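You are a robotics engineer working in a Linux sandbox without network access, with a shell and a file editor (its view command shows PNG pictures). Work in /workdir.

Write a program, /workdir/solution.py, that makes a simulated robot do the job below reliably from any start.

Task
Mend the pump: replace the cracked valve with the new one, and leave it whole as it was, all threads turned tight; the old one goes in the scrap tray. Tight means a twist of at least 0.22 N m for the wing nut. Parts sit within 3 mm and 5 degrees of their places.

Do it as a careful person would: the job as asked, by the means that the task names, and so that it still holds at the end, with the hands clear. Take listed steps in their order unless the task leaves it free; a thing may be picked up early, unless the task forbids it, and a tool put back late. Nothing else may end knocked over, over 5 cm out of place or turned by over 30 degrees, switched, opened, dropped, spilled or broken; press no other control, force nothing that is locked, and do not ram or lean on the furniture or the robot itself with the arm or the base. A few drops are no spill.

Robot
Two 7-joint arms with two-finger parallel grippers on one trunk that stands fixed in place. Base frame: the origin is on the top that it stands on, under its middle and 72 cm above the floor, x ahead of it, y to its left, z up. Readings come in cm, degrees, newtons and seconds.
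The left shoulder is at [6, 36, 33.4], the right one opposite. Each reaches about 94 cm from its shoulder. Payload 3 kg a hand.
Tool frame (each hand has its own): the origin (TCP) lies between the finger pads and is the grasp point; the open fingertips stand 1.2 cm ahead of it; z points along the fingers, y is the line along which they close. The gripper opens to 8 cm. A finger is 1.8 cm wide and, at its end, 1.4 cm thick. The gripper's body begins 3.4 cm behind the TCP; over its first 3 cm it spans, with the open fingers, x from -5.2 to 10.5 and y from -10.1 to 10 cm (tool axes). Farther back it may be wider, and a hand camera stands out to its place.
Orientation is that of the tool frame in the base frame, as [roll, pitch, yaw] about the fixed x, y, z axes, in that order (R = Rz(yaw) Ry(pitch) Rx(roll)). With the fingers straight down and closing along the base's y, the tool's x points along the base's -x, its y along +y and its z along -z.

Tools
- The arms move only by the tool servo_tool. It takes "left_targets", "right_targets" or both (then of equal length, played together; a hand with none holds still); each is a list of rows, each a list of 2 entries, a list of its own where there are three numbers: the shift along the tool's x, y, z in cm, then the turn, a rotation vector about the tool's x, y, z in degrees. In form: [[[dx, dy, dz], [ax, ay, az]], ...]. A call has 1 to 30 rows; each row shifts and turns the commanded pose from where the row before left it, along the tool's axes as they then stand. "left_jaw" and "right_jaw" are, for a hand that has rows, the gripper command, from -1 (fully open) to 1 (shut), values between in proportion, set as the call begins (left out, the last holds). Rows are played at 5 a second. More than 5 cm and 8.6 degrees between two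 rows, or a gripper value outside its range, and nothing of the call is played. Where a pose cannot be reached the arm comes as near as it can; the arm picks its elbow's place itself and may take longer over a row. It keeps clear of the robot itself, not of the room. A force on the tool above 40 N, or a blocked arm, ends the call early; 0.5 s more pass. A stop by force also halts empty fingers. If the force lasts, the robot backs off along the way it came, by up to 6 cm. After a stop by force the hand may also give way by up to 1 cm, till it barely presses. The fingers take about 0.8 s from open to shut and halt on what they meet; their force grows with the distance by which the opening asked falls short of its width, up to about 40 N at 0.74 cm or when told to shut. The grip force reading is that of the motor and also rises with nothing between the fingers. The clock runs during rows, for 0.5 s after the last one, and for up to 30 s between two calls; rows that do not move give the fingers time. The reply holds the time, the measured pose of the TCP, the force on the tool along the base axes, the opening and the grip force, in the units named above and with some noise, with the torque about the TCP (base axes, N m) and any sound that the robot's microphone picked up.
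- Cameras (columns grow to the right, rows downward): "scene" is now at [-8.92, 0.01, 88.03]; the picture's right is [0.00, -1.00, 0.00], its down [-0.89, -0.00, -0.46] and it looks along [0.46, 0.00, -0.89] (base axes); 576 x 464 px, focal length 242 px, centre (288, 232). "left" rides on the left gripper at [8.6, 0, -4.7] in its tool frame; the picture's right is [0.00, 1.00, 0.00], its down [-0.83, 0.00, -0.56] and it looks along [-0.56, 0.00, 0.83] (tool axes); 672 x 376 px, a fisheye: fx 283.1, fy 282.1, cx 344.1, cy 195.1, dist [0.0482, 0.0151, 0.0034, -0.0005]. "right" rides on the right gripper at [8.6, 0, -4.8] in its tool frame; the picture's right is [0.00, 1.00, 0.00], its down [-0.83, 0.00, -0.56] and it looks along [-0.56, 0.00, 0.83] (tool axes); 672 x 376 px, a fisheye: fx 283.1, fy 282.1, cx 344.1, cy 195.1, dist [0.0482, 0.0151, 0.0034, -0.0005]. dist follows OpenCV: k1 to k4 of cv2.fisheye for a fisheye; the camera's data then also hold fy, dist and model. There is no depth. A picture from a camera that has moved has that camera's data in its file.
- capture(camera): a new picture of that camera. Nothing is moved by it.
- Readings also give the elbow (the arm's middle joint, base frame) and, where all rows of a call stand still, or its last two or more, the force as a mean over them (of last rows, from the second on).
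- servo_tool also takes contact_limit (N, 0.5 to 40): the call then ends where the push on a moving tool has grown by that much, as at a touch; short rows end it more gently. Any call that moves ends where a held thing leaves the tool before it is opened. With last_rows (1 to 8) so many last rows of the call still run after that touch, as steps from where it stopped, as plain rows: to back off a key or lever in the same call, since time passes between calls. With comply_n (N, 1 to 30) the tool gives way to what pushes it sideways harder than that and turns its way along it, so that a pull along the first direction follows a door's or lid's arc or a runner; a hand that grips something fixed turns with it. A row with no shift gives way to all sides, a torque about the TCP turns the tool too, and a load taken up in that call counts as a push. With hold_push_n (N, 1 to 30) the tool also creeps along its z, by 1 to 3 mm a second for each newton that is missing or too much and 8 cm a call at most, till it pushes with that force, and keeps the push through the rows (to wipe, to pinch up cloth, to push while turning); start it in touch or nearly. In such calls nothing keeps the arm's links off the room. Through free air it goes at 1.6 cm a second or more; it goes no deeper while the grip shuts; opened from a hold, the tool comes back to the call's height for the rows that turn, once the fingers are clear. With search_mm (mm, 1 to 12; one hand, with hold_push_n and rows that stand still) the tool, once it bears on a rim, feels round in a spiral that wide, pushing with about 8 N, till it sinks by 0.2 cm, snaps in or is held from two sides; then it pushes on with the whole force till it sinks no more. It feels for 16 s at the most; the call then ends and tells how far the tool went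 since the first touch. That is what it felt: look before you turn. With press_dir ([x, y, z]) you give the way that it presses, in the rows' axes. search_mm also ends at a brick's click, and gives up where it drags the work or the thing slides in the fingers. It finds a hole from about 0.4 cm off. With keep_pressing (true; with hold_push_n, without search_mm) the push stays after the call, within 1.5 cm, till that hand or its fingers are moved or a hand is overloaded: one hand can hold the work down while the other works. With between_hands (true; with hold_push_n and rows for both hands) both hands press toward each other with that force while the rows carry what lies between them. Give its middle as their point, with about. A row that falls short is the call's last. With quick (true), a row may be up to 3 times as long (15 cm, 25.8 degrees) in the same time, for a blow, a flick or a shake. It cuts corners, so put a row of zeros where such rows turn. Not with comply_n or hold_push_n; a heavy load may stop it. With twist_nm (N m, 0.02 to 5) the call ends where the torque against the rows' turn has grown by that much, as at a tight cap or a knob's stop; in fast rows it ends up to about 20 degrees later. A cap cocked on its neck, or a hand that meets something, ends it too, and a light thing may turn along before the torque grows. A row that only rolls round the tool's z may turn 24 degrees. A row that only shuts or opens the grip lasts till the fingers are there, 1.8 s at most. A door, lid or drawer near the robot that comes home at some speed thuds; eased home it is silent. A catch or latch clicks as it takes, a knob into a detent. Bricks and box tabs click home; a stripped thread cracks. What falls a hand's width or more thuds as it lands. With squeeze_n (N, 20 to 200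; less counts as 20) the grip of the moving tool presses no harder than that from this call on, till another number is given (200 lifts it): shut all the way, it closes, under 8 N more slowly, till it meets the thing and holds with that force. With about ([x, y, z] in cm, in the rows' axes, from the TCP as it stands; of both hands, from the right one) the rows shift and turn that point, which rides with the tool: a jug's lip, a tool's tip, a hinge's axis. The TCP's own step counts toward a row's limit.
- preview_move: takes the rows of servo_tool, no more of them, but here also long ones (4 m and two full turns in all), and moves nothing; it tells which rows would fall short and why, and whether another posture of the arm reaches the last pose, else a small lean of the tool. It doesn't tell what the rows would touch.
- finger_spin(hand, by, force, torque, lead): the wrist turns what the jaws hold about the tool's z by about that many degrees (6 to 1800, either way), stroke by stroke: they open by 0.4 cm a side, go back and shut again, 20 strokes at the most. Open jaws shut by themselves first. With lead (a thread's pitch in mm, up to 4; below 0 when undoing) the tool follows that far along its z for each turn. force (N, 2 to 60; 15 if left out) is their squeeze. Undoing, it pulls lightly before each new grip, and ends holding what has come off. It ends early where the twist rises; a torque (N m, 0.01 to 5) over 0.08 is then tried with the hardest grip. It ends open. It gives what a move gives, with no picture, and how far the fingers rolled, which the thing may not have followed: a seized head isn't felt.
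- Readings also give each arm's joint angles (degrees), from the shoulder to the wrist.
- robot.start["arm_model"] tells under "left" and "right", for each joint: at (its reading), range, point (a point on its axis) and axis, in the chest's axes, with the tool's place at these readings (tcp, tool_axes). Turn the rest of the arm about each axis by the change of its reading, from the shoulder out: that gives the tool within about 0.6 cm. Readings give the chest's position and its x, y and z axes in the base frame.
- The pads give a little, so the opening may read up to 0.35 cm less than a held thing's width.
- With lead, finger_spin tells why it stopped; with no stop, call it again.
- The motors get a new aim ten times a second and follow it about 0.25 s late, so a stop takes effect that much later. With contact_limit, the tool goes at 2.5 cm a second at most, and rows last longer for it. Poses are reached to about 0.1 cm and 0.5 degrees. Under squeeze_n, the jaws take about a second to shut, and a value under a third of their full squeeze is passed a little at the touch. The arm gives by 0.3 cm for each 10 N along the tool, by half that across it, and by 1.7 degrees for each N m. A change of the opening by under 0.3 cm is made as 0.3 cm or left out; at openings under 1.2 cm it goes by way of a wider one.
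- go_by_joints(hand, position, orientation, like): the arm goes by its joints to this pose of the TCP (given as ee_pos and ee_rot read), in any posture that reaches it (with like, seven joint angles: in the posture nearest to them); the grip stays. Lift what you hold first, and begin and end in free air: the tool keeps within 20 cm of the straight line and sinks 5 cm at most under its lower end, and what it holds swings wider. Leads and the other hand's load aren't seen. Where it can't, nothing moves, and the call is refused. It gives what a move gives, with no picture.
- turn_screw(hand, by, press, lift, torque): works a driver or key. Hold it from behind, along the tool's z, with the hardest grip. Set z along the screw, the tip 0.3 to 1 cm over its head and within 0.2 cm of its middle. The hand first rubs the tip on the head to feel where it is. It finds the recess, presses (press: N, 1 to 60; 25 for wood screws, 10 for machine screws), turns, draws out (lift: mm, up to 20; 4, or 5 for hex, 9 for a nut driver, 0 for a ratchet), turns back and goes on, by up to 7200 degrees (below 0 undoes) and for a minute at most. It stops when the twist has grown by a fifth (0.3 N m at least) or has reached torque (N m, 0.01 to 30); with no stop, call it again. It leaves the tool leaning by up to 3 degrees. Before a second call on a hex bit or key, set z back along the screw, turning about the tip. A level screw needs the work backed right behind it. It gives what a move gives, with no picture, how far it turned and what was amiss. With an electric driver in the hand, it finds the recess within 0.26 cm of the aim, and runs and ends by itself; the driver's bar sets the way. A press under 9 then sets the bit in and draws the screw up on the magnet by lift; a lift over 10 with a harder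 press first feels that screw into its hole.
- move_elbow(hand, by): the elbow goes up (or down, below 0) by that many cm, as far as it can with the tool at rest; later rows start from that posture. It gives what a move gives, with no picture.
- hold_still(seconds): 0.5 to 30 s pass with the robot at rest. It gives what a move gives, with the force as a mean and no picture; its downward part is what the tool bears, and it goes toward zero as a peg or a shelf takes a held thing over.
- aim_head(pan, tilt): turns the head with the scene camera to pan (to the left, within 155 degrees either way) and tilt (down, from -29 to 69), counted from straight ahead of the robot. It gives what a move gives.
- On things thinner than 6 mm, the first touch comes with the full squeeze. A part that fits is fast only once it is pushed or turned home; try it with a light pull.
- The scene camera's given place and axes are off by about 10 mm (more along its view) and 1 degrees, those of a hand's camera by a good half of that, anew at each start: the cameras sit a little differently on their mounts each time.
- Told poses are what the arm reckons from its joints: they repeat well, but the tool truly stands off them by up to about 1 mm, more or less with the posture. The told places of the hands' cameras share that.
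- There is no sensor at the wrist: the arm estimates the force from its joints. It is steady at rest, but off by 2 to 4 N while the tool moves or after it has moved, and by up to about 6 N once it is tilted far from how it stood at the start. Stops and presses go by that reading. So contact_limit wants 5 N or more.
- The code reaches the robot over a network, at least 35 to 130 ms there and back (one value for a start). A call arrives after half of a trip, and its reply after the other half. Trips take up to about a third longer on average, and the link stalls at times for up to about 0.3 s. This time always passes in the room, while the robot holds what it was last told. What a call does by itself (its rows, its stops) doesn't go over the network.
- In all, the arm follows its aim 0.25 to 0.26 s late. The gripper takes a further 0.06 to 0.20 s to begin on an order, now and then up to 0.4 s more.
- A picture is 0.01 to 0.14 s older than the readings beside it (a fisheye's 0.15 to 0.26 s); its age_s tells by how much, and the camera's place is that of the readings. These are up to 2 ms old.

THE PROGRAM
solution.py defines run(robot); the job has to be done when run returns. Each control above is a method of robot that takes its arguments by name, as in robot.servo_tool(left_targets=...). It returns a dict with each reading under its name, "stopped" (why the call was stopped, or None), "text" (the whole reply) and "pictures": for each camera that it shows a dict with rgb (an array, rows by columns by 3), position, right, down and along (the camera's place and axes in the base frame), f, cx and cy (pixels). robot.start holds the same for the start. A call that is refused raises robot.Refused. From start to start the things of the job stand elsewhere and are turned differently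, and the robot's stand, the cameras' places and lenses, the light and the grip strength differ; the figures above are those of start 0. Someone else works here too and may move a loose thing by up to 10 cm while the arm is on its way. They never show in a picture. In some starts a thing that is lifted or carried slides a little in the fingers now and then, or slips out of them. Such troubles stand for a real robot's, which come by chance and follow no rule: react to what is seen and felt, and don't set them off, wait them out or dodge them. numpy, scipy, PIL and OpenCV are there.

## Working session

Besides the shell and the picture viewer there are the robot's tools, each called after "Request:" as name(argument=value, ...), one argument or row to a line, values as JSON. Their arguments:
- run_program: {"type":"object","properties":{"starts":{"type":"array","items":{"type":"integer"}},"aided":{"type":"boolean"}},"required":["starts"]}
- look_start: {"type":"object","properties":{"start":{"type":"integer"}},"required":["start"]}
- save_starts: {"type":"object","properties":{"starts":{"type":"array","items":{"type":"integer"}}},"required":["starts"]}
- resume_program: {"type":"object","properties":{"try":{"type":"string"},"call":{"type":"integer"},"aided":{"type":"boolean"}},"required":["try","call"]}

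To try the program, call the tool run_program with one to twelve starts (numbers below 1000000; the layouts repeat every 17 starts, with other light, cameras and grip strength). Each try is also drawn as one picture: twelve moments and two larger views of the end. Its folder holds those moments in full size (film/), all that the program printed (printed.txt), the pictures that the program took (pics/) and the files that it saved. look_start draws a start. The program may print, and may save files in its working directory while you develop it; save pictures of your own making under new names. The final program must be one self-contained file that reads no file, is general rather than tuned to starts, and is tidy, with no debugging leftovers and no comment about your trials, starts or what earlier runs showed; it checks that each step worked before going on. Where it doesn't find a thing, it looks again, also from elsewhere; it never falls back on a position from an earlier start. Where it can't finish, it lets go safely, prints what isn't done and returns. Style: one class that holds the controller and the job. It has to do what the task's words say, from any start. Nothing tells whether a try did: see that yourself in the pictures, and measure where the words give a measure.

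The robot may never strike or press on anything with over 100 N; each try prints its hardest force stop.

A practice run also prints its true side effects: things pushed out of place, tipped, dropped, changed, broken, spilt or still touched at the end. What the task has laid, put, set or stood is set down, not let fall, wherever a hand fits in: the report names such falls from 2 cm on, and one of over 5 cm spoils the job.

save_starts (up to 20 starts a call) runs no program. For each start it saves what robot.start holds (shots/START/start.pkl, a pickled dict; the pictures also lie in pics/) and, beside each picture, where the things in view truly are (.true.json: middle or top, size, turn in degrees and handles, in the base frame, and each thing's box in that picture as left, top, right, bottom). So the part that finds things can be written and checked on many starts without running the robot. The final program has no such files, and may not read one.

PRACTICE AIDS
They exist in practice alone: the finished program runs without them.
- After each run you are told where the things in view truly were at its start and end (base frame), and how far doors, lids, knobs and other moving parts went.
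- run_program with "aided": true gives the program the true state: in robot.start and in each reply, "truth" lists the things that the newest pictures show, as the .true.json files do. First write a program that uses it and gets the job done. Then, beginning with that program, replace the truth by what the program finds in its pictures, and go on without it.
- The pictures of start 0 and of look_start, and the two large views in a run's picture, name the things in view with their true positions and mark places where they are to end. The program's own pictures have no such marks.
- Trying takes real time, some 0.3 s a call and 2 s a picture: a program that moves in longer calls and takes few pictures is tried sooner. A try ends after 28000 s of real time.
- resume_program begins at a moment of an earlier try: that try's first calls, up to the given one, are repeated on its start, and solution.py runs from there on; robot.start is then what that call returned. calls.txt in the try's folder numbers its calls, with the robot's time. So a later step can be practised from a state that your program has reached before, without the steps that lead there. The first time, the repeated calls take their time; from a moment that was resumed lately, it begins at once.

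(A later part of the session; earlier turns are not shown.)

```bash
cd /workdir; sed -n 272,500p src/d_job.py
```

```text
        """The least room along each route, for an arm that begins it with the elbow up."""
        joints = np.array([rough_posture(route[0]) for route in routes])
        return self.rehearse(joints, routes, opening, touching, 25).min(1)

    def approach(self, routes, costs, opening, touching=()):
        """Takes the hand to the first pose of the best route that is clear all along; gives its index, or None."""
        def room_from_here(route):
            return self.rehearse(self.joints[None], [route], opening, touching).min()

        rooms = self.rooms_along(routes, opening, touching)
        costs = np.add(costs, [wrist_strain(route[0]) for route in routes])
        for index in np.argsort(costs - rooms.clip(max=2.5) - 30 * rooms.clip(max=0.3))[:12]:
            way = rooms[index] >= LEAST_ROOM and self.way_to(routes[index][0], rooms[index])
            if not way:
                continue
            self.trail = [self.tool]
            self.travel(way, opening=None if self.held else opening)
            self.trail = way
            if abs(self.joints[2]) > 25 or room_from_here(routes[index]) < min(rooms[index], 1.2) - 0.2:
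                self.raise_elbow()
            if room_from_here(routes[index]) >= LEAST_ROOM and self.in_reach(routes[index]):
                return index
        return None

    def reach(self, routes, costs, opening, touching=()):
        """Like approach, where the job cannot go on otherwise."""
        index = self.approach(routes, costs, opening, touching)
        if index is None:
            raise RuntimeError('the arm has no clear way there')
        return index

    # ------------------------------------------------------------------------------------- seeing

    def look(self, camera='right'):
        """A new picture, with what of the robot may be in it."""
        if camera == 'right':
            self.call('hold_still', seconds=0.5)
        self.call('capture', camera=camera)
        lens = self.state['pictures'][camera]
        told = pose(*lens['position'])
        told[:3, :3] = Rotation.from_matrix(np.transpose([lens['right'], lens['down'], lens['along']])).as_matrix()
        last = 5 if camera == 'right' else 8
        robot = [*MAST, *(apply(self.tool @ pose(rz=side) @ pose(y=self.width / 2), part.corners)
                          for side in (0, 180) for part in MODELS['finger'])]
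        for frames in (link_frames(self.joints), MIRROR @ link_frames(self.other_joints)):
            robot += [centre + radius * BALL_CORNERS
                      for centre, radius, link in zip(ball_centres(frames), BALL_RADIUS, BALL_LINK) if 0 < link <= last]
        image = cv2.GaussianBlur(lens['rgb'].astype(np.float32), (0, 0), 0.6)
        view = self.screened(View(lens, told @ self.mounts[camera], image, None, robot, None))
        if camera not in self.table_tints:
            cells, seen = in_sight(view, lattice((20, 28, 0), 1) + (22, -10, 0))
            self.table_tints[camera] = np.median(tints(image[cells][seen]), 0)
        return view._replace(colours=colour_chances(image, self.table_tints[camera], 25 if camera == 'right' else 7))

    def screened(self, view, without=(), before=None):
        """The view with the robot and the known things marked as hiding what is behind them:
        all but those named, and only what is nearer than the pose before, if that is given."""
        things = dict(self.places, **({self.held: self.tool @ inv(self.grip)} if self.held else {}))
        clouds = view.robot + [apply(frame, part.corners) for name, frame in things.items() if name not in without
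                               for part in MODELS[name]]
        eye = view.camera[:3, 3]
        limit = np.inf if before is None else np.linalg.norm(before[:3, 3] - eye)
        near = [cloud for cloud in clouds if np.linalg.norm(cloud.mean(0) - eye) < limit]
        return view._replace(hidden=shadow_mask(view.lens, view.camera, near))

    def pump_model(self):
        return [part for name in self.fitted if name in BIG
                for part in placed(MODELS[name], PARTS[name].seat if name in PARTS else np.eye(4))]

    def seat(self, name):
        return self.places['foot'] @ PARTS[name].seat

    def place_pump(self, frame):
        """Notes where the pump is, and with it the parts that are in it."""
        change = frame @ inv(self.places['foot']) if 'foot' in self.places else None
        for name in self.fitted:
            seat = PARTS[name].seat if name in PARTS else np.eye(4)
            self.places[name] = frame @ seat if change is None else change @ self.places[name]

    def sight_pump(self, view):
        """Corrects the pump's place for the posture that the arm has now."""
        foot = self.places['foot']
        frame, _, share = fit(self.pump_model(), foot, [self.screened(view, self.fitted, foot)],
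                              (0.05, 0.05, 0.001, 0.01, 0.01, 0.1), reaches=(4, 3, 2, 2))
        if share > LEAST_SHARE:
            self.place_pump(frame)

    def sight_load(self, view):
        """Checks how the held part sits in the fingers, and searches for it there if it has slid."""
        view = self.screened(view, [self.held, *self.places], self.tool @ inv(self.grip))
        view = view._replace(camera=inv(self.tool) @ view.camera)
        model = placed(MODELS[self.held], inv(self.grip))
        change, _, share = fit(model, np.eye(4), [view], IN_HAND)
        if share < 0.7:
            guesses = [pose(ry=pitch, rz=yaw) for pitch in (0, -7, 7, -14, 14) for yaw in (0, -15, 15)]
            slid = locate(model, guesses, (0.4, 0, 1.6), 0.2, np.diag((4, 7, 12)), view, IN_HAND, 4)
            change = slid.frame if slid.share > max(share + 0.12, LEAST_SHARE) else change
        self.grip = self.grip @ inv(change)

    def sight_seat(self, name, view):
        """Looks whether a part is on its seat in the pump, and notes its pose if so."""
        self.sight_pump(view)
        seat = self.seat(name)
        view = self.screened(view, [name, *self.fitted], seat)
        heights, yaws, turn = (0,), (0,), 0 if kind(name) == 'valve' else 3
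        if name in NUTS:
            known = bearing((inv(seat) @ self.places.get(name, seat))[:3, 0])
            heights, yaws, turn = (0, YOKE_TOP - seat[2, 3]), known + np.arange(-90, 90, 10), 10
        found = max((locate(MODELS[name], [up(seat, height) @ pose(rz=yaw) for yaw in yaws], (0.15, 0.15, 0), 0.15,
                            [(0, 0, turn)], view, IN_SEAT) for height in heights), key=merit)
        if found.score > LEAST_SCORE and found.share > LEAST_SHARE:
            self.places[name] = found.frame
            return True
        return False

    def resting(self, name, turn, spot):
        """The pose of a thing that is turned so, with its middle over a spot and its lowest point on it."""
        points = apply(turn, self.skins[name])
        return pose(*np.subtract(spot, (*points.mean(0)[:2], points[:, 2].min()))) @ turn

    def floor(self, point):
        """The height of what is under a point: the pump's board, the tray's floor or the table."""
        under = [height for name, (size, height) in FLOORS.items()
                 if name in self.places and (np.abs(apply(inv(self.places[name]), point)[:2]) < size).all()]
        return max(under, default=0.0)

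    def seek(self, name, view, spot, spans):
        """The best fit of a thing that rests near a spot in any way that it can; its frame is at its middle."""
        middle = pose(*self.skins[name].mean(0))
        yaws = {'barrel': range(0, 360, 12), 'leaflet': range(30, 151, 8)}.get(name, range(0, 180, 12))
        rests = [[pose(rz=yaw) for yaw in ((0,) if kind(name) == 'valve' else yaws)]]
        rests += [[pose(rz=yaw) @ pose(rx=tilt) @ pose(rz=spin) for yaw in range(0, 360, 15)]
                  for tilt, spin in (LOOSE[kind(name)].rests if name in self.upset else ())]
        model, step = placed(MODELS[name], inv(middle)), {'leaflet': 1.5, 'nut': 0.3}.get(kind(name), 0.5)
        return max((locate(model, [self.resting(name, turn, spot) @ middle for turn in turns], spans, step,
                           [(0, 0, 12)], view, LYING if name in self.upset else ON_TABLE, 6 if turns is rests[0] else 3)
                    for turns in rests), key=merit)

    def sight(self, name, view, last=None, span=0.0):
        """Looks for a thing on the table, anywhere or within a span of its last pose, and notes its pose if found."""
        middle = self.skins[name].mean(0)
        spot = apply(last, middle) if span else np.array((28.0, 25 if name == 'leaflet' else -5, 0))
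        level = self.floor(spot) if span and name in PARTS else 0.0
        view = self.screened(view, [name, *(FLOORS if name in self.upset else ['tray'])],
                             last if 0 < span < 5 else None)
        found = self.seek(name, view, (*spot[:2], level), (span, span, 0) if span else (33, 45, 0))
        ray = view.camera[:3, 3] - found.frame[:3, 3]
        for height in [height for _, height in FLOORS.values()] + [0.0] if name in PARTS else ():
            spot = found.frame[:3, 3] + ray * (height - level) / ray[2]
            if self.floor(spot) == height:
                found = found if height == level else self.seek(name, view, (*spot[:2], height), (1, 1, 0))
                level = height
                break
        frame = found.frame @ pose(*-middle)
        around = apply(frame, self.skins[name])
        around = around[around[:, 2] < around[:, 2].min() + 0.3] * (1, 1, 0)
        cells, seen = in_sight(view, around + 3 * unit(around - found.frame[:3, 3] * (1, 1, 0)))
        on_table = span or level or (view.colours['table'][cells][seen] > 0.5).sum() > 0.4 * seen.sum()
        at_feet = min(np.linalg.norm(frame[:2, 3] - foot) for foot in FEET) < 9
        least_score, least_share = ((0.25, 0.65) if name in self.upset else (0.38, 0.6) if name == 'tray' and not span
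                                    else (LEAST_SCORE, LEAST_SHARE))
        if at_feet or not on_table or found.score < least_score or found.share < least_share:
            return False
        if tilt_of(frame) < 15:
            self.upset.discard(name)
            frame = pose(*frame[:2, 3], level, rz=bearing(frame[:3, 0]))
            if name == 'new valve':
                frame = frame @ pose(rz=flap_turn(view, frame))
            elif span and name != 'barrel':
                turn = bearing(last[:3, 0]) - bearing(frame[:3, 0])
                frame = frame @ pose(rz=turn if name == 'old valve' else 180 * round(turn / 180))
        self.places[name] = frame
        return True

    def outlooks(self, name, last):
        """Views of the table: from the hand round a pose, if one is given, and then from farther off.
        The head's camera helps, except with a fallen part, for which it is too coarse."""
        near = [] if last is None else [(*last[:2, 3], 22, heading(self.tool) + turn) for turn in (0, 120, -120)]
        wide = [(22, -13, 32, 170), (24, 9, 32, 120), (38, -12, 32, 0), (29, -33, 32, 260), (37, 16, 32, 50)]
        if last is None:
            yield self.look('scene')
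        for x, y, z, yaw in near + wide:
            spots = [[hand_at((x, y, z + higher), yaw + turn) @ pose(x=8)] for higher in (0, 6, 12) for turn in (0, -25, 25)]
            if self.approach(spots, 0.5 * np.arange(9), self.width) is not None:
                yield self.look()
                if name not in self.upset:
                    yield self.look('scene')

    def find(self, name, last=None):
        """Looks for a thing from here if it was here last, and then all over the table."""
        if last is not None:
            view, has_fallen = self.look(), name in self.upset and name in self.released
            if not has_fallen and self.sight(name, view, last, 2):
                return
            self.upset.update({name} & set(PARTS))
            if self.sight(name, view, last, 13):
                return
        if not any(self.sight(name, view) for view in self.outlooks(name, last)):
            raise RuntimeError(f'cannot find the {name}')

    def trace(self, name):
        """Finds a part that has left the fingers: in its seat if it was over that, else on the table."""
        last, seat = self.released[name], self.seat(name)
        if level_gap(last, seat) < 2.5:
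            for _ in range(3):
                if level_gap(self.tool, seat) < 3 and self.sight_seat(name, self.look()):
                    self.fitted.append(name)
                    self.upset.discard(name)
                    break
                turns = np.arange(0, 360, 20)
                self.reach([[hand_at(seat[:3, 3] + (0, 0, PARTS[name].height + 4), heading(self.tool) + turn)]
                            for turn in turns], 0.05 * np.abs(np.abs(wrap(turns)) - 50), PARTS[name].opening)
            else:
                self.upset.add(name)
        if name not in self.fitted:
            self.find(name, last)
        del self.released[name]

    # ---------------------------------------------------------------------------------- surveying

    def find_pump(self):
        """Finds the pump roughly with the head's camera; gives that view."""
        pan, tilt = self.state['head pan, tilt']
        for aim in (None, (0, 65), (30, 60), (-30, 60)):
            if aim:
                self.call('aim_head', pan=aim[0], tilt=aim[1])
            view = self.look('scene')
            view = view._replace(hidden=shadow_mask(view.lens, view.camera, view.robot[len(MAST):]))
            frame, score, _ = locate(self.pump_model(), [pose(20, 0, rz=yaw) for yaw in range(0, 360, 10)],
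```

```bash
cd /workdir; sed -n 500,680p src/d_job.py
```

```text
            frame, score, _ = locate(self.pump_model(), [pose(20, 0, rz=yaw) for yaw in range(0, 360, 10)],
                                     (26, 36, 0), 1.0, [(0, 0, 10)], view, ON_TABLE)
            if score > 0.3:
                self.place_pump(frame)
                return view
        raise RuntimeError('cannot find the pump')

    def calibrate(self):
        """Looks at the pump from several sides, and so learns its exact place and how the hand's camera sits."""
        model, views, sights = self.pump_model(), [], []
        for yaw in (70, 160, 115, 90, 180):
            above = self.places['foot'][:3, 3]
            self.reach([[hand_at(above + (0, 0, 34), yaw + turn) @ pose(x=back)]
                        for back in (4, 8, 12) for turn in (0, -15, 15)], 0.5 * np.arange(9), 8.0)
            view = self.screened(self.look(), self.fitted, self.places['foot'])
            guesses = [self.places['foot'] @ pose(rz=turn) for turn in (-8, -4, 0, 4, 8)]
            frame, score, share = locate(model, guesses, (6, 6, 2.4), 0.6, [(0, 0, 4)], view, (1, 1, 1, 1, 1, 2))
            if score > 0.3 and share > 0.6:
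                views.append(view)
                sights.append(frame)
                self.place_pump(pose(*frame[:2, 3], rz=bearing(frame[:3, 0])))
            if len(views) == 3:
                break
        else:
            raise RuntimeError('cannot see the pump well enough')

        def misfit(guess):
            corners, pump = block((-6, 6), (-3, 3), (2, 20)), pose(*guess[:2], rz=guess[2])
            return np.concatenate([guess[3:], *(6 * (apply(view.camera @ pose(*guess[3:]) @ inv(view.camera) @ frame, corners)
                                                    - apply(pump, corners)).ravel() for view, frame in zip(views, sights))])

        best = least_squares(misfit, np.r_[twist(self.places['foot'])[[0, 1, 5]], np.zeros(6)], loss='soft_l1').x
        views = [view._replace(camera=view.camera @ pose(*best[3:])) for view in views]
        frame, change, share = fit(model, pose(*best[:2], rz=best[2]), views, (1, 1, 0.001, 0.01, 0.01, 2), (0.5,) * 6)
        if share < 0.6:
            raise RuntimeError('the views of the pump do not agree')
        self.mounts['right'] = self.mounts['right'] @ pose(*best[3:]) @ pose(*change)
        self.place_pump(frame)

    def find_table(self, view):
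        """Notes where the table is bare, and where it ends at the wall."""
        spots = lattice((40, 40, 0), 1) + (50, -15, 0)
        cells, seen = in_sight(self.screened(view), spots)
        top = seen & (cv2.blur(view.colours['table'], (5, 5))[cells] > 0.2)
        self.bare = spots[cKDTree(spots[~top]).query(spots)[0] > 6]
        if not len(self.bare):
            raise RuntimeError('cannot see a free place on the table')
        self.wall = np.median([self.bare[self.bare[:, 1] == y, 0].max() for y in set(self.bare[:, 1])]) + 3

    def survey(self):
        view = self.find_pump()
        self.find_table(view)
        rough = self.places['foot']
        self.park_left_arm()
        self.calibrate()
        exact = self.places['foot']
        seen, true = (unit(apply(inv(view.camera) @ frame, (0, 0, 12))) for frame in (rough, exact))
        turn = pose(0, 0, 0, *np.degrees(np.cross(seen, true)))
        self.mounts['scene'] = self.mounts['scene'] @ turn
        view = view._replace(camera=view.camera @ turn)
        for name in ('leaflet', 'new valve', 'tray'):
            if not self.sight(name, view):
                self.find(name)
        self.find_table(view)

    # ----------------------------------------------------------------------------------- handling

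    def stances(self, name, grip):
        """The poses in which a part in this grip can be left at the origin, the most upright first. Where the hand
        cannot lean far enough, a big part is laid down, and a small one let go at a tilt, to tip onto its foot."""
        if name in BIG:
            turns = (pose(rx=tilt) @ pose(rz=spin) for tilt, spin in [(0, 0), *LOOSE[name].rests])
        else:
            axis = unit(np.cross(grip[:3, 2], (0, 0, -1)))
            turns = (pose(0, 0, 0, *angle * axis) for angle in range(0, 181, 5))
        for turn in turns:
            stance = self.resting(name, turn, (0, 0, 0))
            lift = max(0.4 - body_height(stance @ grip), -tips_height(stance @ grip), 0)
            if lift < 1.2 and tilt_of(stance @ grip) > 100:
                yield up(stance, lift)

    def holds(self, name, place):
        """The poses of the hand that can take a part which rests like this, and their costs.
        A lying part is best taken from the side of its top, so that it can then be stood up."""
        hands, costs, tilt = [], [], tilt_of(place)
        if tilt < 15:
            wanted = self.seat_grips.get(kind(name), [])
            grips, leans = grips_for(name, (0, -20, 20, -30, 30, 40, 50), (0,) if name in NUTS else (0, -10, 10))
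            hands, costs = list(place @ np.array(wanted + grips)), [0] * len(wanted) + [7 + lean for lean in leans]
        waists = next(points for limit, points in LOOSE[kind(name)].waists.items() if tilt <= limit)
        turns = (0, 180) if name in BIG and tilt < 165 else range(0, 360, 15)
        for waist, turn, pitch in product(waists, turns, (-25, -15, 0, 15, 30, 45, 55, 65)):
            hand = hand_at(apply(place, waist), bearing(place[:3, 2]) + turn, pitch) @ pose(z=-0.4)
            hands.append(up(hand, max(self.floor(hand[:3, 3]) - tips_height(hand), 0)))
            grip = inv(place) @ hands[-1]
            stance = next(self.stances(name, grip), place)
            costs.append(12 + 0.3 * tilt_of(stance) + 10 * abs(grip[2, 1]) + 0.03 * abs(pitch))
        return hands, costs

    def take(self, name, goal, back=(0, 0, 1)):
        """Comes to a part from above or from that side, shuts the fingers on it and makes sure that they hold it."""
        back, opening = np.array(back), self.width
        start = pose(*back * (back @ (self.tool - goal)[:3, 3])) @ goal
        self.settle(start)
        self.move(pose(*back * 3) @ goal, 2.0)
        stopped = self.play(straight(self.tool, goal, 1.0), contact_limit=12)
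        if close(self.tool, goal, 0.4 if stopped else 1.0, 4):
            self.play([self.tool], opening=0)
            if abs(self.width - PARTS[name].width) < 0.5 or name not in self.fitted and self.width > 0.2:
                return inv(self.places[name]) @ self.tool @ pose(y=(inv(self.tool) @ goal)[1, 3])
        self.set_jaws(opening)
        self.move(start, 2.0)
        self.upset.update({name} - set(self.fitted))
        raise RuntimeError(f'the fingers missed the {name}')

    def hold(self, name, grip):
        self.held, self.grip, self.held_width = name, grip, self.width
        self.slipped.discard(name)
        del self.places[name]

    def let_go(self, way):
        """Opens the fingers and draws the hand back."""
        self.release()
        self.set_jaws(self.width + 1.8)
        self.move(self.tool @ pose(z=-way), 2.0)

    def pick(self, name):
        """Takes a part off the table, wherever it is by now. If the right hand has no way to it even after a second
        look, it takes a tall part that stands in the way instead, or else leaves the part to the left hand."""
        stuck = 0
        for _ in range(TRIES):
            if stuck == 2:
                for other in {'barrel', 'plunger'} - {name, *self.fitted, *self.upset}:
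                    if level_gap(self.places[other], self.places[name]) < 17 and (name not in BIG or name in self.upset):
                        return self.pick(other)
                self.change_hands()
            hands, costs = self.holds(name, self.places[name])
            index = self.approach([[hand @ pose(z=-rest) for rest in (6, 3, 0)] for hand in hands], costs,
                                  LOOSE[kind(name)].opening, [name, 'table'])
            if self.hand == 'right':
                self.find(name, self.places[name])
            elif index is None:
                break
            if index is None:
                stuck += 1
                continue
            aim = self.tool @ pose(z=6)
            near = [hand for hand, cost in zip(*self.holds(name, self.places[name]))
                    if cost < costs[index] + 2 and close(hand, aim, 1.0, 10)]
            if near:
                goal = min(near, key=lambda hand: apart(hand, aim)[1])
                self.hold(name, self.take(name, goal, -goal[:3, 2]))
                self.rise(3.0)
                return
        raise RuntimeError(f'the hand cannot get at the {name}')

    def set_down(self, target):
        """Lowers the held part onto a pose that it is over, till it touches."""
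        if self.hand == 'right':
            self.sight_load(self.look())
        if tilt_of(target) > 5:
            self.upset.add(self.held)
        self.move(up(target @ self.grip, 1.0), 1.0, contact_limit=15)
        self.play(straight(self.tool, up(target @ self.grip, -0.05), 0.25), contact_limit=6)
        self.let_go(6.0)

    def routes_down(self, targets, height):
        """For each pose of the held part, the hand's way down to it and back out."""
        return [descent(target @ self.grip, height) + [target @ self.grip @ pose(z=-6)] for target in targets]

    def put_aside(self):
        """Stands the held part on bare table, away from the rest, and turned so that it can well be taken again."""
        name, spots = self.held, self.bare
        stances = list(islice(self.stances(name, self.grip), 5 if tilt_of(self.grip) < 165 else 1))
        costs = 0.1 * np.linalg.norm(spots[:, :2] - PARTS[name].aside, axis=1)
        costs += 2 * ((31 if name in BIG else 36) - np.linalg.norm(spots - SHOULDER, axis=1)).clip(0)
        costs += 2 * (spots[:, 0] + 12 - self.wall).clip(0)
        for other, place in self.places.items():
            wanted = 8 if other in NUTS and tilt_of(stances[0]) < 60 else 14
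            wanted = 21 if name == 'plunger' or other in BIG and kind(name) != 'valve' else wanted
            costs = costs + (wanted - np.linalg.norm(spots[:, :2] - place[:2, 3], axis=1)).clip(0)
```

```bash
cd /workdir; cat src/a_shapes.py src/b_vision.py
```

```text
"""Mends the rain barrel pump with the right arm.

The pump is taken apart (plunger, wing nuts, barrel), the cracked valve goes into the scrap tray,
the new one into the seat, and the pump is put together again in the leaflet's order.

Things are found by their colour and then located by fitting the edges of simple solid models to the
pictures. Moves are checked against a model of both arms and of what stands on the table before they
are played. Lengths are in cm, angles in degrees, and poses are 4x4 matrices in the base frame.
"""
from collections import namedtuple
from contextlib import suppress
from functools import lru_cache, partial
from itertools import compress, islice, product

import cv2
import numpy as np
from scipy.optimize import least_squares
from scipy.spatial import ConvexHull, cKDTree
from scipy.spatial.transform import Rotation

# ------------------------------------------------------------------------------------------ poses


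def pose(x=0.0, y=0.0, z=0.0, rx=0.0, ry=0.0, rz=0.0):
    """A pose from a shift and a rotation vector."""
    out = np.eye(4)
    out[:3, :3] = Rotation.from_rotvec([rx, ry, rz], degrees=True).as_matrix()
    out[:3, 3] = x, y, z
    return out


def twist(frame):
    """The shift and the rotation vector of a pose, as six numbers."""
    return np.r_[frame[:3, 3], Rotation.from_matrix(frame[:3, :3]).as_rotvec(degrees=True)]


def inv(frame):
    return np.linalg.inv(frame)


def apply(frame, points):
    """Points given in a frame (or in each of several frames), in the frame's parent."""
    turned = np.asarray(points, float) @ np.swapaxes(frame[..., :3, :3], -1, -2)
    return turned + (frame[:3, 3] if frame.ndim == 2 else frame[..., None, :3, 3])


def unit(vectors):
    return vectors / (np.linalg.norm(vectors, axis=-1, keepdims=True) + 1e-12)


def bearing(vector):
    return np.degrees(np.arctan2(vector[1], vector[0]))


def wrap(angle, period=360.0):
    return (angle + period / 2) % period - period / 2


def tilt_of(frame):
    return np.degrees(np.arccos(np.clip(frame[2, 2], -1, 1)))


def hand_at(point, yaw, pitch=0.0, roll=0.0):
    """Fingers down at a point, the camera looking toward yaw; pitch leans about the closing axis."""
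    return pose(*point[:3], rz=yaw) @ pose(ry=180) @ pose(rx=roll, ry=pitch)


def up(frame, height):
    return pose(z=height) @ frame


def nudged(frame, change):
    """The frame shifted, and turned about its own origin, along the base axes."""
    return pose(*(frame[:3, 3] + change[:3]), *change[3:]) @ pose(*-frame[:3, 3]) @ frame


def apart(first, second):
    """The distance and the angle between two poses."""
    change = twist(inv(first) @ second)
    return np.linalg.norm(change[:3]), np.linalg.norm(change[3:])


def close(first, second, distance, angle):
    return bool(np.all(np.less(apart(first, second), (distance, angle))))


def level_gap(first, second):
    """The distance between two poses as seen from above."""
    return np.linalg.norm((first - second)[:2, 3])


def lattice(spans, step):
    """Points a step apart that reach so far to both sides along x, y and z."""
    axes = [step * np.arange(-round(span / step), round(span / step) + 1) for span in spans]
    return np.stack(np.meshgrid(*axes, indexing='ij'), -1).reshape(-1, 3)


# ----------------------------------------------------------------------------------------- models
# The pump's frame lies on the table under the barrel: x runs through the tie rods, y along the spout.
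# A loose part has its origin in the middle of its underside.

ROD_X, ROD_TOP = 6.4, 20.33

Piece = namedtuple('Piece', 'corners edges sides planes colour')


def piece(corners, colour=''):
    """A convex piece: its edges, the two faces at each edge, and all its faces."""
    hull = ConvexHull(corners)
    faces = hull.equations
    found = np.array([(triangle[k - 1], triangle[k - 2], i, other)
                      for i, triangle in enumerate(hull.simplices)
                      for k, other in enumerate(hull.neighbors[i])
                      if other > i and faces[i, :3] @ faces[other, :3] < 0.9999])
    return Piece(corners[hull.vertices], corners[found[:, :2]], faces[found[:, 2:]],
                 np.unique(faces.round(5), axis=0), colour)


def drum(radius, bottom, top, x=0.0, y=0.0, sides=32):
    angles = np.arange(sides) * 2 * np.pi / sides
    radius *= 1 + np.pi ** 2 / (3 * sides ** 2)
    return np.array([(x + radius * np.cos(a), y + radius * np.sin(a), z) for z in (bottom, top) for a in angles])


def block(xs, ys, zs):
    return np.array([(x, y, z) for x in xs for y in ys for z in zs], float)


def hole(radius, z, x=0.0):
    """The rim of a hole, drawn on the face at height z."""
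    return piece(drum(radius, z - 0.03, z + 0.002, x))


def placed(model, frame):
    return [piece(apply(frame, part.corners), part.colour) for part in model]


WING = ((0.75, 0.3), (1.47, 0.8), (1.89, 1.98), (1.63, 2.35), (1.13, 2.35), (0.75, 1.1))
KNOB = np.r_[drum(1.3, 0.34, 1.82), drum(1.09, 1.82, 2.04)]
MODELS = {
    'board': [piece(block((-9.46, 9.46), (-5.46, 5.46), (0, 1.74)), 'wood')],
    'foot': [piece(drum(4.58, 1.74, 2.3), 'green'),
             piece(np.vstack([block((-x, x), (-y, y), (4.27, 4.96))
                              for x, y in ((1.2, 3.03), (7.36, 1.29), (7.74, 0.8))]), 'green'),
             piece(drum(3.45, 4.96, 5.84), 'green'), hole(2.61, 5.84),
             *(piece(drum(0.4, 5.4, ROD_TOP, x, sides=16)) for x in (-ROD_X, ROD_X))],
    'barrel': [piece(drum(2.5, 0, 11.0), 'brass'),
               piece(drum(3.08, 11.0, 14.5), 'green'), hole(2.48, 14.5),
               piece(block((-7.85, 7.85), (-1.36, 1.36), (12.58, 13.5)), 'green'),
               *(hole(0.51, 13.5, x) for x in (-ROD_X, ROD_X)),
               piece(drum(0.81, 2.5, 7.4, y=12.2, sides=16)[:, [0, 2, 1]], 'green'),
               piece(drum(0.78, 9.4, 11.4, y=8.4, sides=16), 'green')],
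    'plunger': [piece(drum(2.12, 0, 1.5), 'orange'), piece(drum(0.3, 1.5, 14.5, sides=12)),
                piece(drum(3.0, 10.0, 10.37), 'green'),
                piece(np.r_[drum(0.9, -3.3, 3.3, x=15.15, sides=20),
                            drum(0.6, -3.6, 3.6, x=15.15, sides=20)][:, ::-1], 'wood')],
    'nut': [piece(drum(0.845, 0, 1.1, sides=24), 'brass'), hole(0.42, 1.1),
            *(piece(np.array([(side * x, y, z) for x, z in WING for y in (-0.19, 0.19)]), 'brass')
              for side in (-1, 1))],
    'old valve': [piece(drum(2.5, 0, 0.34), 'rubber'), piece(KNOB, 'rust')],
    'new valve': [piece(drum(2.5, 0, 0.34), 'orange'), piece(KNOB), hole(1.09, 2.04)],
    'tray': [piece(np.vstack([drum(0.9, 0, 2.15, x, y, 16) for x in (-5.05, 5.05) for y in (-4.0, 4.0)]), 'steel')],
    'leaflet': [piece(np.r_[block((-21, 21), (9.4, 9.6), (0,)), block((-21, 21), (-5.6, -5.4), (26.5,))], 'paper'),
                piece(block((-21, 21), (-9.6, 9.4), (0, 0.1)))],
    'finger': [piece(block((-0.95, 0.95), (0, 1.5), (-0.7, 1.25))),
               piece(np.r_[block((-1, 1), (0.8, 1.8), (-0.6,)), block((-1.1, 1.1), (1.4, 3.0), (-3.4,))])],
}

# ----------------------------------------------------------------------------------------- vision

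View = namedtuple('View', 'lens camera image colours robot hidden')
Outline = namedtuple('Outline', 'points outward colours')
Sighting = namedtuple('Sighting', 'frame score share')

# log(R/G), log(G/B) and log(G), each less that of the table top: means and spreads
COLOURS = {
    'table': ((-0.02, -0.05, -0.25), (0.07, 0.13, 0.5)),
    'green': ((-0.45, 0.1, -1.2), (0.2, 0.25, 0.6)),
    'shaded green': ((-0.12, 0.42, -1.5), (0.1, 0.15, 0.4)),
    'wood': ((0.19, 0.22, -0.6), (0.07, 0.12, 0.5)),
    'brass': ((0.2, 0.8, -0.8), (0.13, 0.3, 0.7)),
    'orange': ((0.38, 0.35, -0.7), (0.11, 0.2, 0.5)),
    'rust': ((0.48, 0.09, -0.9), (0.12, 0.13, 0.55)),
    'rubber': ((0.08, -0.1, -1.35), (0.1, 0.14, 0.5)),
}


def tints(image):
    logs = np.log(image + 6)
    return np.stack([logs[..., 0] - logs[..., 1], logs[..., 1] - logs[..., 2], logs[..., 1]], -1)


def colour_chances(image, table, rim):
    """For each colour, a picture of how likely each pixel is to have it.
    Steel and paper only show by being darker, and bluer, than what is around them."""
    seen = tints(cv2.GaussianBlur(image, (0, 0), 0.6)) - table
    fits = np.array([np.exp(-0.5 * (((seen - mean) / spread) ** 2).sum(-1)) for mean, spread in COLOURS.values()])
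    rims = cv2.morphologyEx(seen[..., 2], cv2.MORPH_BLACKHAT, np.ones((rim, rim), np.uint8))
    grey = -6 * seen[..., :2].sum(-1)
    chances = dict(zip(COLOURS, fits / (fits.sum(0) + 0.02)))
    return dict(chances, green=chances['green'] + chances['shaded green'], paper=grey.clip(-0.5, 1.5),
                steel=(2.5 * rims).clip(max=0.6) + 0.6 * grey.clip(-0.5, 2.5))


def project(lens, points):
    """Pixels of points in the camera's frame, and whether they are in the picture."""
    across = np.hypot(points[..., 0], points[..., 1]) + 1e-9
    angle = np.arctan2(across, points[..., 2])
    if 'dist' in lens:
        scale = angle * np.polyval([*lens['dist'][::-1], 1], angle.clip(max=1.5) ** 2) / across
    else:
        scale = np.tan(angle.clip(max=1.4)) / across
    pixels = points[..., :2] * scale[..., None] * (lens['f'], lens.get('fy', lens['f'])) + (lens['cx'], lens['cy'])
    size = np.array(lens['rgb'].shape[1::-1])
    return pixels, (angle < 1.03) & ((pixels > 3) & (pixels < size - 4)).all(-1)


def shadow_mask(lens, camera, clouds):
    """The pixels behind convex things, each given by its corners."""
    mask = np.zeros(lens['rgb'].shape[:2], np.uint8)
    for cloud in clouds:
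        points = apply(inv(camera), cloud)
        if (points[:, 2] > 0).mean() > 0.5:
            cv2.fillConvexPoly(mask, cv2.convexHull(project(lens, points)[0].round().astype(np.int32)), 1)
    return cv2.dilate(mask, np.ones((3, 3), np.uint8)) > 0


def in_sight(view, points):
    """Row and column of points in the base frame, and whether nothing known hides them."""
    pixels, seen = project(view.lens, apply(inv(view.camera), points))
    cells = tuple(np.moveaxis((pixels * seen[..., None]).round().astype(int), -1, 0)[::-1])
    return cells, seen & ~view.hidden[cells]


def depths(model, eye, points):
    """Where the rays from the eye enter each piece: 1 is at the point, infinity a miss."""
    out = []
    for part in model:
        normals, offsets = part.planes[:, :3], part.planes[:, 3] + 0.02
        rate = (points - eye) @ normals.T
        cross = -(normals @ eye + offsets) / (rate + 1e-12)
        enter, leave = np.where(rate < 0, cross, 0).max(1), np.where(rate < 0, np.inf, cross).min(1)
        out.append(np.where(enter < leave, enter, np.inf))
    return np.array(out)


def outline(model, frame, view, spacing):
    """Points on the model's visible edges, so many pixels apart, each with a one pixel step off its piece."""
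    eye = (inv(frame) @ view.camera)[:, 3]
    edges, owners = [], []
    for index, part in enumerate(model):
        facing = part.sides @ eye > 0
        crease = (part.sides[:, 0, :3] * part.sides[:, 1, :3]).sum(1) < 0.7
        edges.append(part.edges[(facing.sum(1) == 1) | (facing.all(1) & crease)])
        owners += [index] * len(edges[-1])
    edges, eye = np.concatenate(edges), eye[:3]
    rays = unit(edges - eye)
    run = np.r_[0, np.cumsum(np.linalg.norm(rays[:, 1] - rays[:, 0], axis=1)) * view.lens['f'] / spacing]
    at = np.interp(np.arange(0.5, run[-1]), run, np.arange(len(run)))
    first, last = np.moveaxis(edges[at.astype(int)], 1, 0)
    owners = np.array(owners)[at.astype(int)]
    points = first + (last - first) * (at % 1)[:, None]
    outward = unit(np.cross(points - eye, last - first))
    middles = np.array([part.corners.mean(0) for part in model])[owners]
    outward *= (np.sign(((points - middles) * outward).sum(1)) * np.linalg.norm(points - eye, axis=1))[:, None]
    seen = depths(model, eye, points).min(0) > 1
    colours = np.array([part.colour for part in model])[owners]
    return Outline(points[seen], outward[seen] / view.lens['f'], colours[seen])


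def colour_probes(model, frame, view, gap):
    """Pairs of points, gap pixels within and without the model's coloured patches, and each patch's colour."""
    line = outline(model, frame, view, 1.5 * gap)
    pairs = line.points + np.array([-gap, gap])[:, None, None] * line.outward
    eye = (inv(frame) @ view.camera)[:3, 3]
    names = np.array([part.colour for part in model] + [''])
    within, without = (names[np.r_[depths(model, eye, side), np.full((1, len(side)), 9)].argmin(0)] for side in pairs)
    useful = (within == line.colours) & (without != line.colours) & (line.colours != '')
    return apply(frame, pairs[:, useful]), line.colours[useful]


def search(model, guesses, shifts, step, view):
    """Tries each guessed pose at all shifts; gives each at the shift where its coloured patches fit best,
    with a score up to 1, the best first."""
    distance = np.linalg.norm(guesses[0][:3, 3] - view.camera[:3, 3])
    gap = max(1.3, step * view.lens['f'] / distance)
    names = sorted({part.colour for part in model} - {''})
    chances = np.array([cv2.GaussianBlur(view.colours[name], (0, 0), gap / 2.5) for name in names])

    def scores(pairs, colours, moves):
        cells, seen = in_sight(view, pairs + moves[:, None, None])
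        found, seen = chances[(np.searchsorted(names, colours), *cells)], seen.all(1)
        return ((found[:, 0] - found[:, 1]).clip(-1, 1) * seen).sum(1) / np.maximum(seen.sum(1), 0.6 * len(colours) + 2)

    best = []
    for guess in guesses:
        pairs, colours = colour_probes(model, guess, view, gap)
        likely = shifts
        for probes, kept in ((6, 4000), (24, 100), (len(colours) + 1, 1)):
            if len(likely) > kept or kept == 1:
                few = slice(0, None, len(colours) // probes + 1)
                score = np.concatenate([scores(pairs[:, few], colours[few], some)
                                        for some in np.array_split(likely, len(likely) // 2000 + 1)])
                likely = likely[np.argsort(-score)[:kept]]
        best.append((pose(*likely[0]) @ guess, score.max()))
    return sorted(best, key=lambda found: -found[1])


def nearest_edges(image, pixels, normals, reach):
    """How far along its normal each pixel is from an edge in the picture, and that edge's contrast."""
    steps = np.arange(-reach - 1.5, reach + 1.6, 0.5)
    profile = 0
    for aside in (-1.2, 0, 1.2):
        start = pixels + aside * normals[:, ::-1] * (1, -1)
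        grid = (start[:, None] + steps[:, None] * normals[:, None]).astype(np.float32)
        profile = profile + cv2.remap(image, grid, None, cv2.INTER_CUBIC, borderMode=cv2.BORDER_REPLICATE) / 3
    slope = np.linalg.norm(profile[:, 4:] - profile[:, :-4], axis=2)
    contrast = (slope / (np.linalg.norm(profile[:, 4:] + profile[:, :-4], axis=2) / 2 + 30))[:, 1:-1]
    before, here, after, steps = slope[:, :-2], slope[:, 1:-1], slope[:, 2:], steps[3:-3]
    contrast = contrast * ((here >= before) & (here > after))
    best = np.arange(len(here)), (contrast.clip(max=0.3) * np.exp(-0.5 * (steps / (0.6 * reach)) ** 2)).argmax(1)
    bend = np.minimum(before[best] - 2 * here[best] + after[best], -1e-6)
    return steps[best[1]] + 0.25 * ((before[best] - after[best]) / bend).clip(-1, 1), contrast[best]


def fit(model, frame, views, slack, camera_slack=(1e-6,) * 6, reaches=(5, 4, 3, 3, 2, 2)):
    """Fits the model's edges to the pictures. The slacks say how far the pose, and the camera on its mount,
    may be off. Gives the pose, the camera's change and the share of edges that were found."""
    prior = np.diag(1 / np.r_[slack, camera_slack] ** 2)
    change = np.zeros(12)
    for reach in reaches:
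        normal, pull, found = prior.copy(), -prior @ change, [False]
        now = nudged(frame, change[:6])
        for view in views:
            line = outline(model, now, view, 3.0)
            seen = in_sight(view, apply(now, line.points))[1]
            if not seen.any():
                continue
            to_camera = inv(view.camera @ pose(*change[6:]))
            points, outward = apply(now, line.points[seen]), line.outward[seen] @ now[:3, :3].T
            local = apply(to_camera, points)
            pixels = project(view.lens, local)[0]
            along = unit(np.cross(local, outward @ to_camera[:3, :3].T))
            normals = unit(project(view.lens, local + 0.01 * along)[0] - pixels)[:, ::-1] * (1, -1)
            offsets, contrast = nearest_edges(view.image, pixels, normals, reach)
            rate = np.stack([((project(view.lens, local + 1e-4 * axis)[0] - pixels) * normals).sum(1) / 1e-4
                             for axis in np.eye(3)], 1)
            in_base = rate @ to_camera[:3, :3]
            slopes = np.c_[in_base, np.radians(np.cross(points - now[:3, 3], in_base)),
                           -rate, -np.radians(np.cross(local, rate))]
            scale = max(0.6, reach / 3)
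            weights = ((contrast - 0.03) / 0.15).clip(0, 1) / (1 + (offsets / scale) ** 2) ** 2 / (3 * scale ** 2)
            normal += slopes.T @ (slopes * weights[:, None])
            pull += slopes.T @ (weights * offsets)
            found += list((np.abs(offsets) < 1.2) & (contrast > 0.05))
        change += np.linalg.solve(normal, pull)
    return nudged(frame, change[:6]), change[6:], np.mean(found)


def locate(model, guesses, spans, step, turns, view, slack, rivals=1):
    """Searches round the guesses; for so many of the best, narrows the shift and the turns (rotation vectors)
    down and fits the edges. Gives the winner's pose, the score of its colours and the share of its edges."""
    def narrowed(frame, score):
        for part, turn in product((1 / 2, 1 / 4, 1 / 8), turns):
            turned = [nudged(frame, np.r_[0, 0, 0, turn] * part * count) for count in (0, -1, 1, -2, 2)]
            shifts = lattice(np.minimum(spans, 2 * step * part), step * part)
            frame, score = search(model, turned, shifts, step * part, view)[0]
        frame, _, share = fit(model, frame, [view], slack)
        return Sighting(frame, score, share)

    best = search(model, guesses, lattice(spans, step), step, view)[:rivals]
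    return max((narrowed(*found) for found in best), key=merit)


def merit(sighting):
    return sighting.score + 2 * sighting.share


def flap_turn(view, frame):
    """How far the new valve is turned from this frame: the cut round its flap is a dark ring, open at the hinge."""
    rings = np.array([drum(radius, 0.36, 0.36, sides=360)[:360] for radius in np.arange(1.6, 2.0, 0.04)])
    eye = (inv(frame) @ view.camera)[:3, 3]
    seen = in_sight(view, apply(frame, rings))[1].all(0) & (depths(MODELS['new valve'], eye, rings[0]).min(0) > 1)
    pixels = project(view.lens, apply(inv(view.camera) @ frame, rings))[0].astype(np.float32)
    light = cv2.remap(view.image, pixels, None, cv2.INTER_CUBIC).sum(-1) + 10
    depth = 1 - light.min(0) / np.minimum(light[0], light[-1])
    usual = np.percentile(depth[seen], 65) if seen.any() else 0
    cut = (depth.clip(max=usual) - usual / 2) * seen
    hinge = np.abs(wrap(np.arange(360) - np.arange(360)[:, None] - 270)) < 32
    return np.argmin(hinge @ cut)
```

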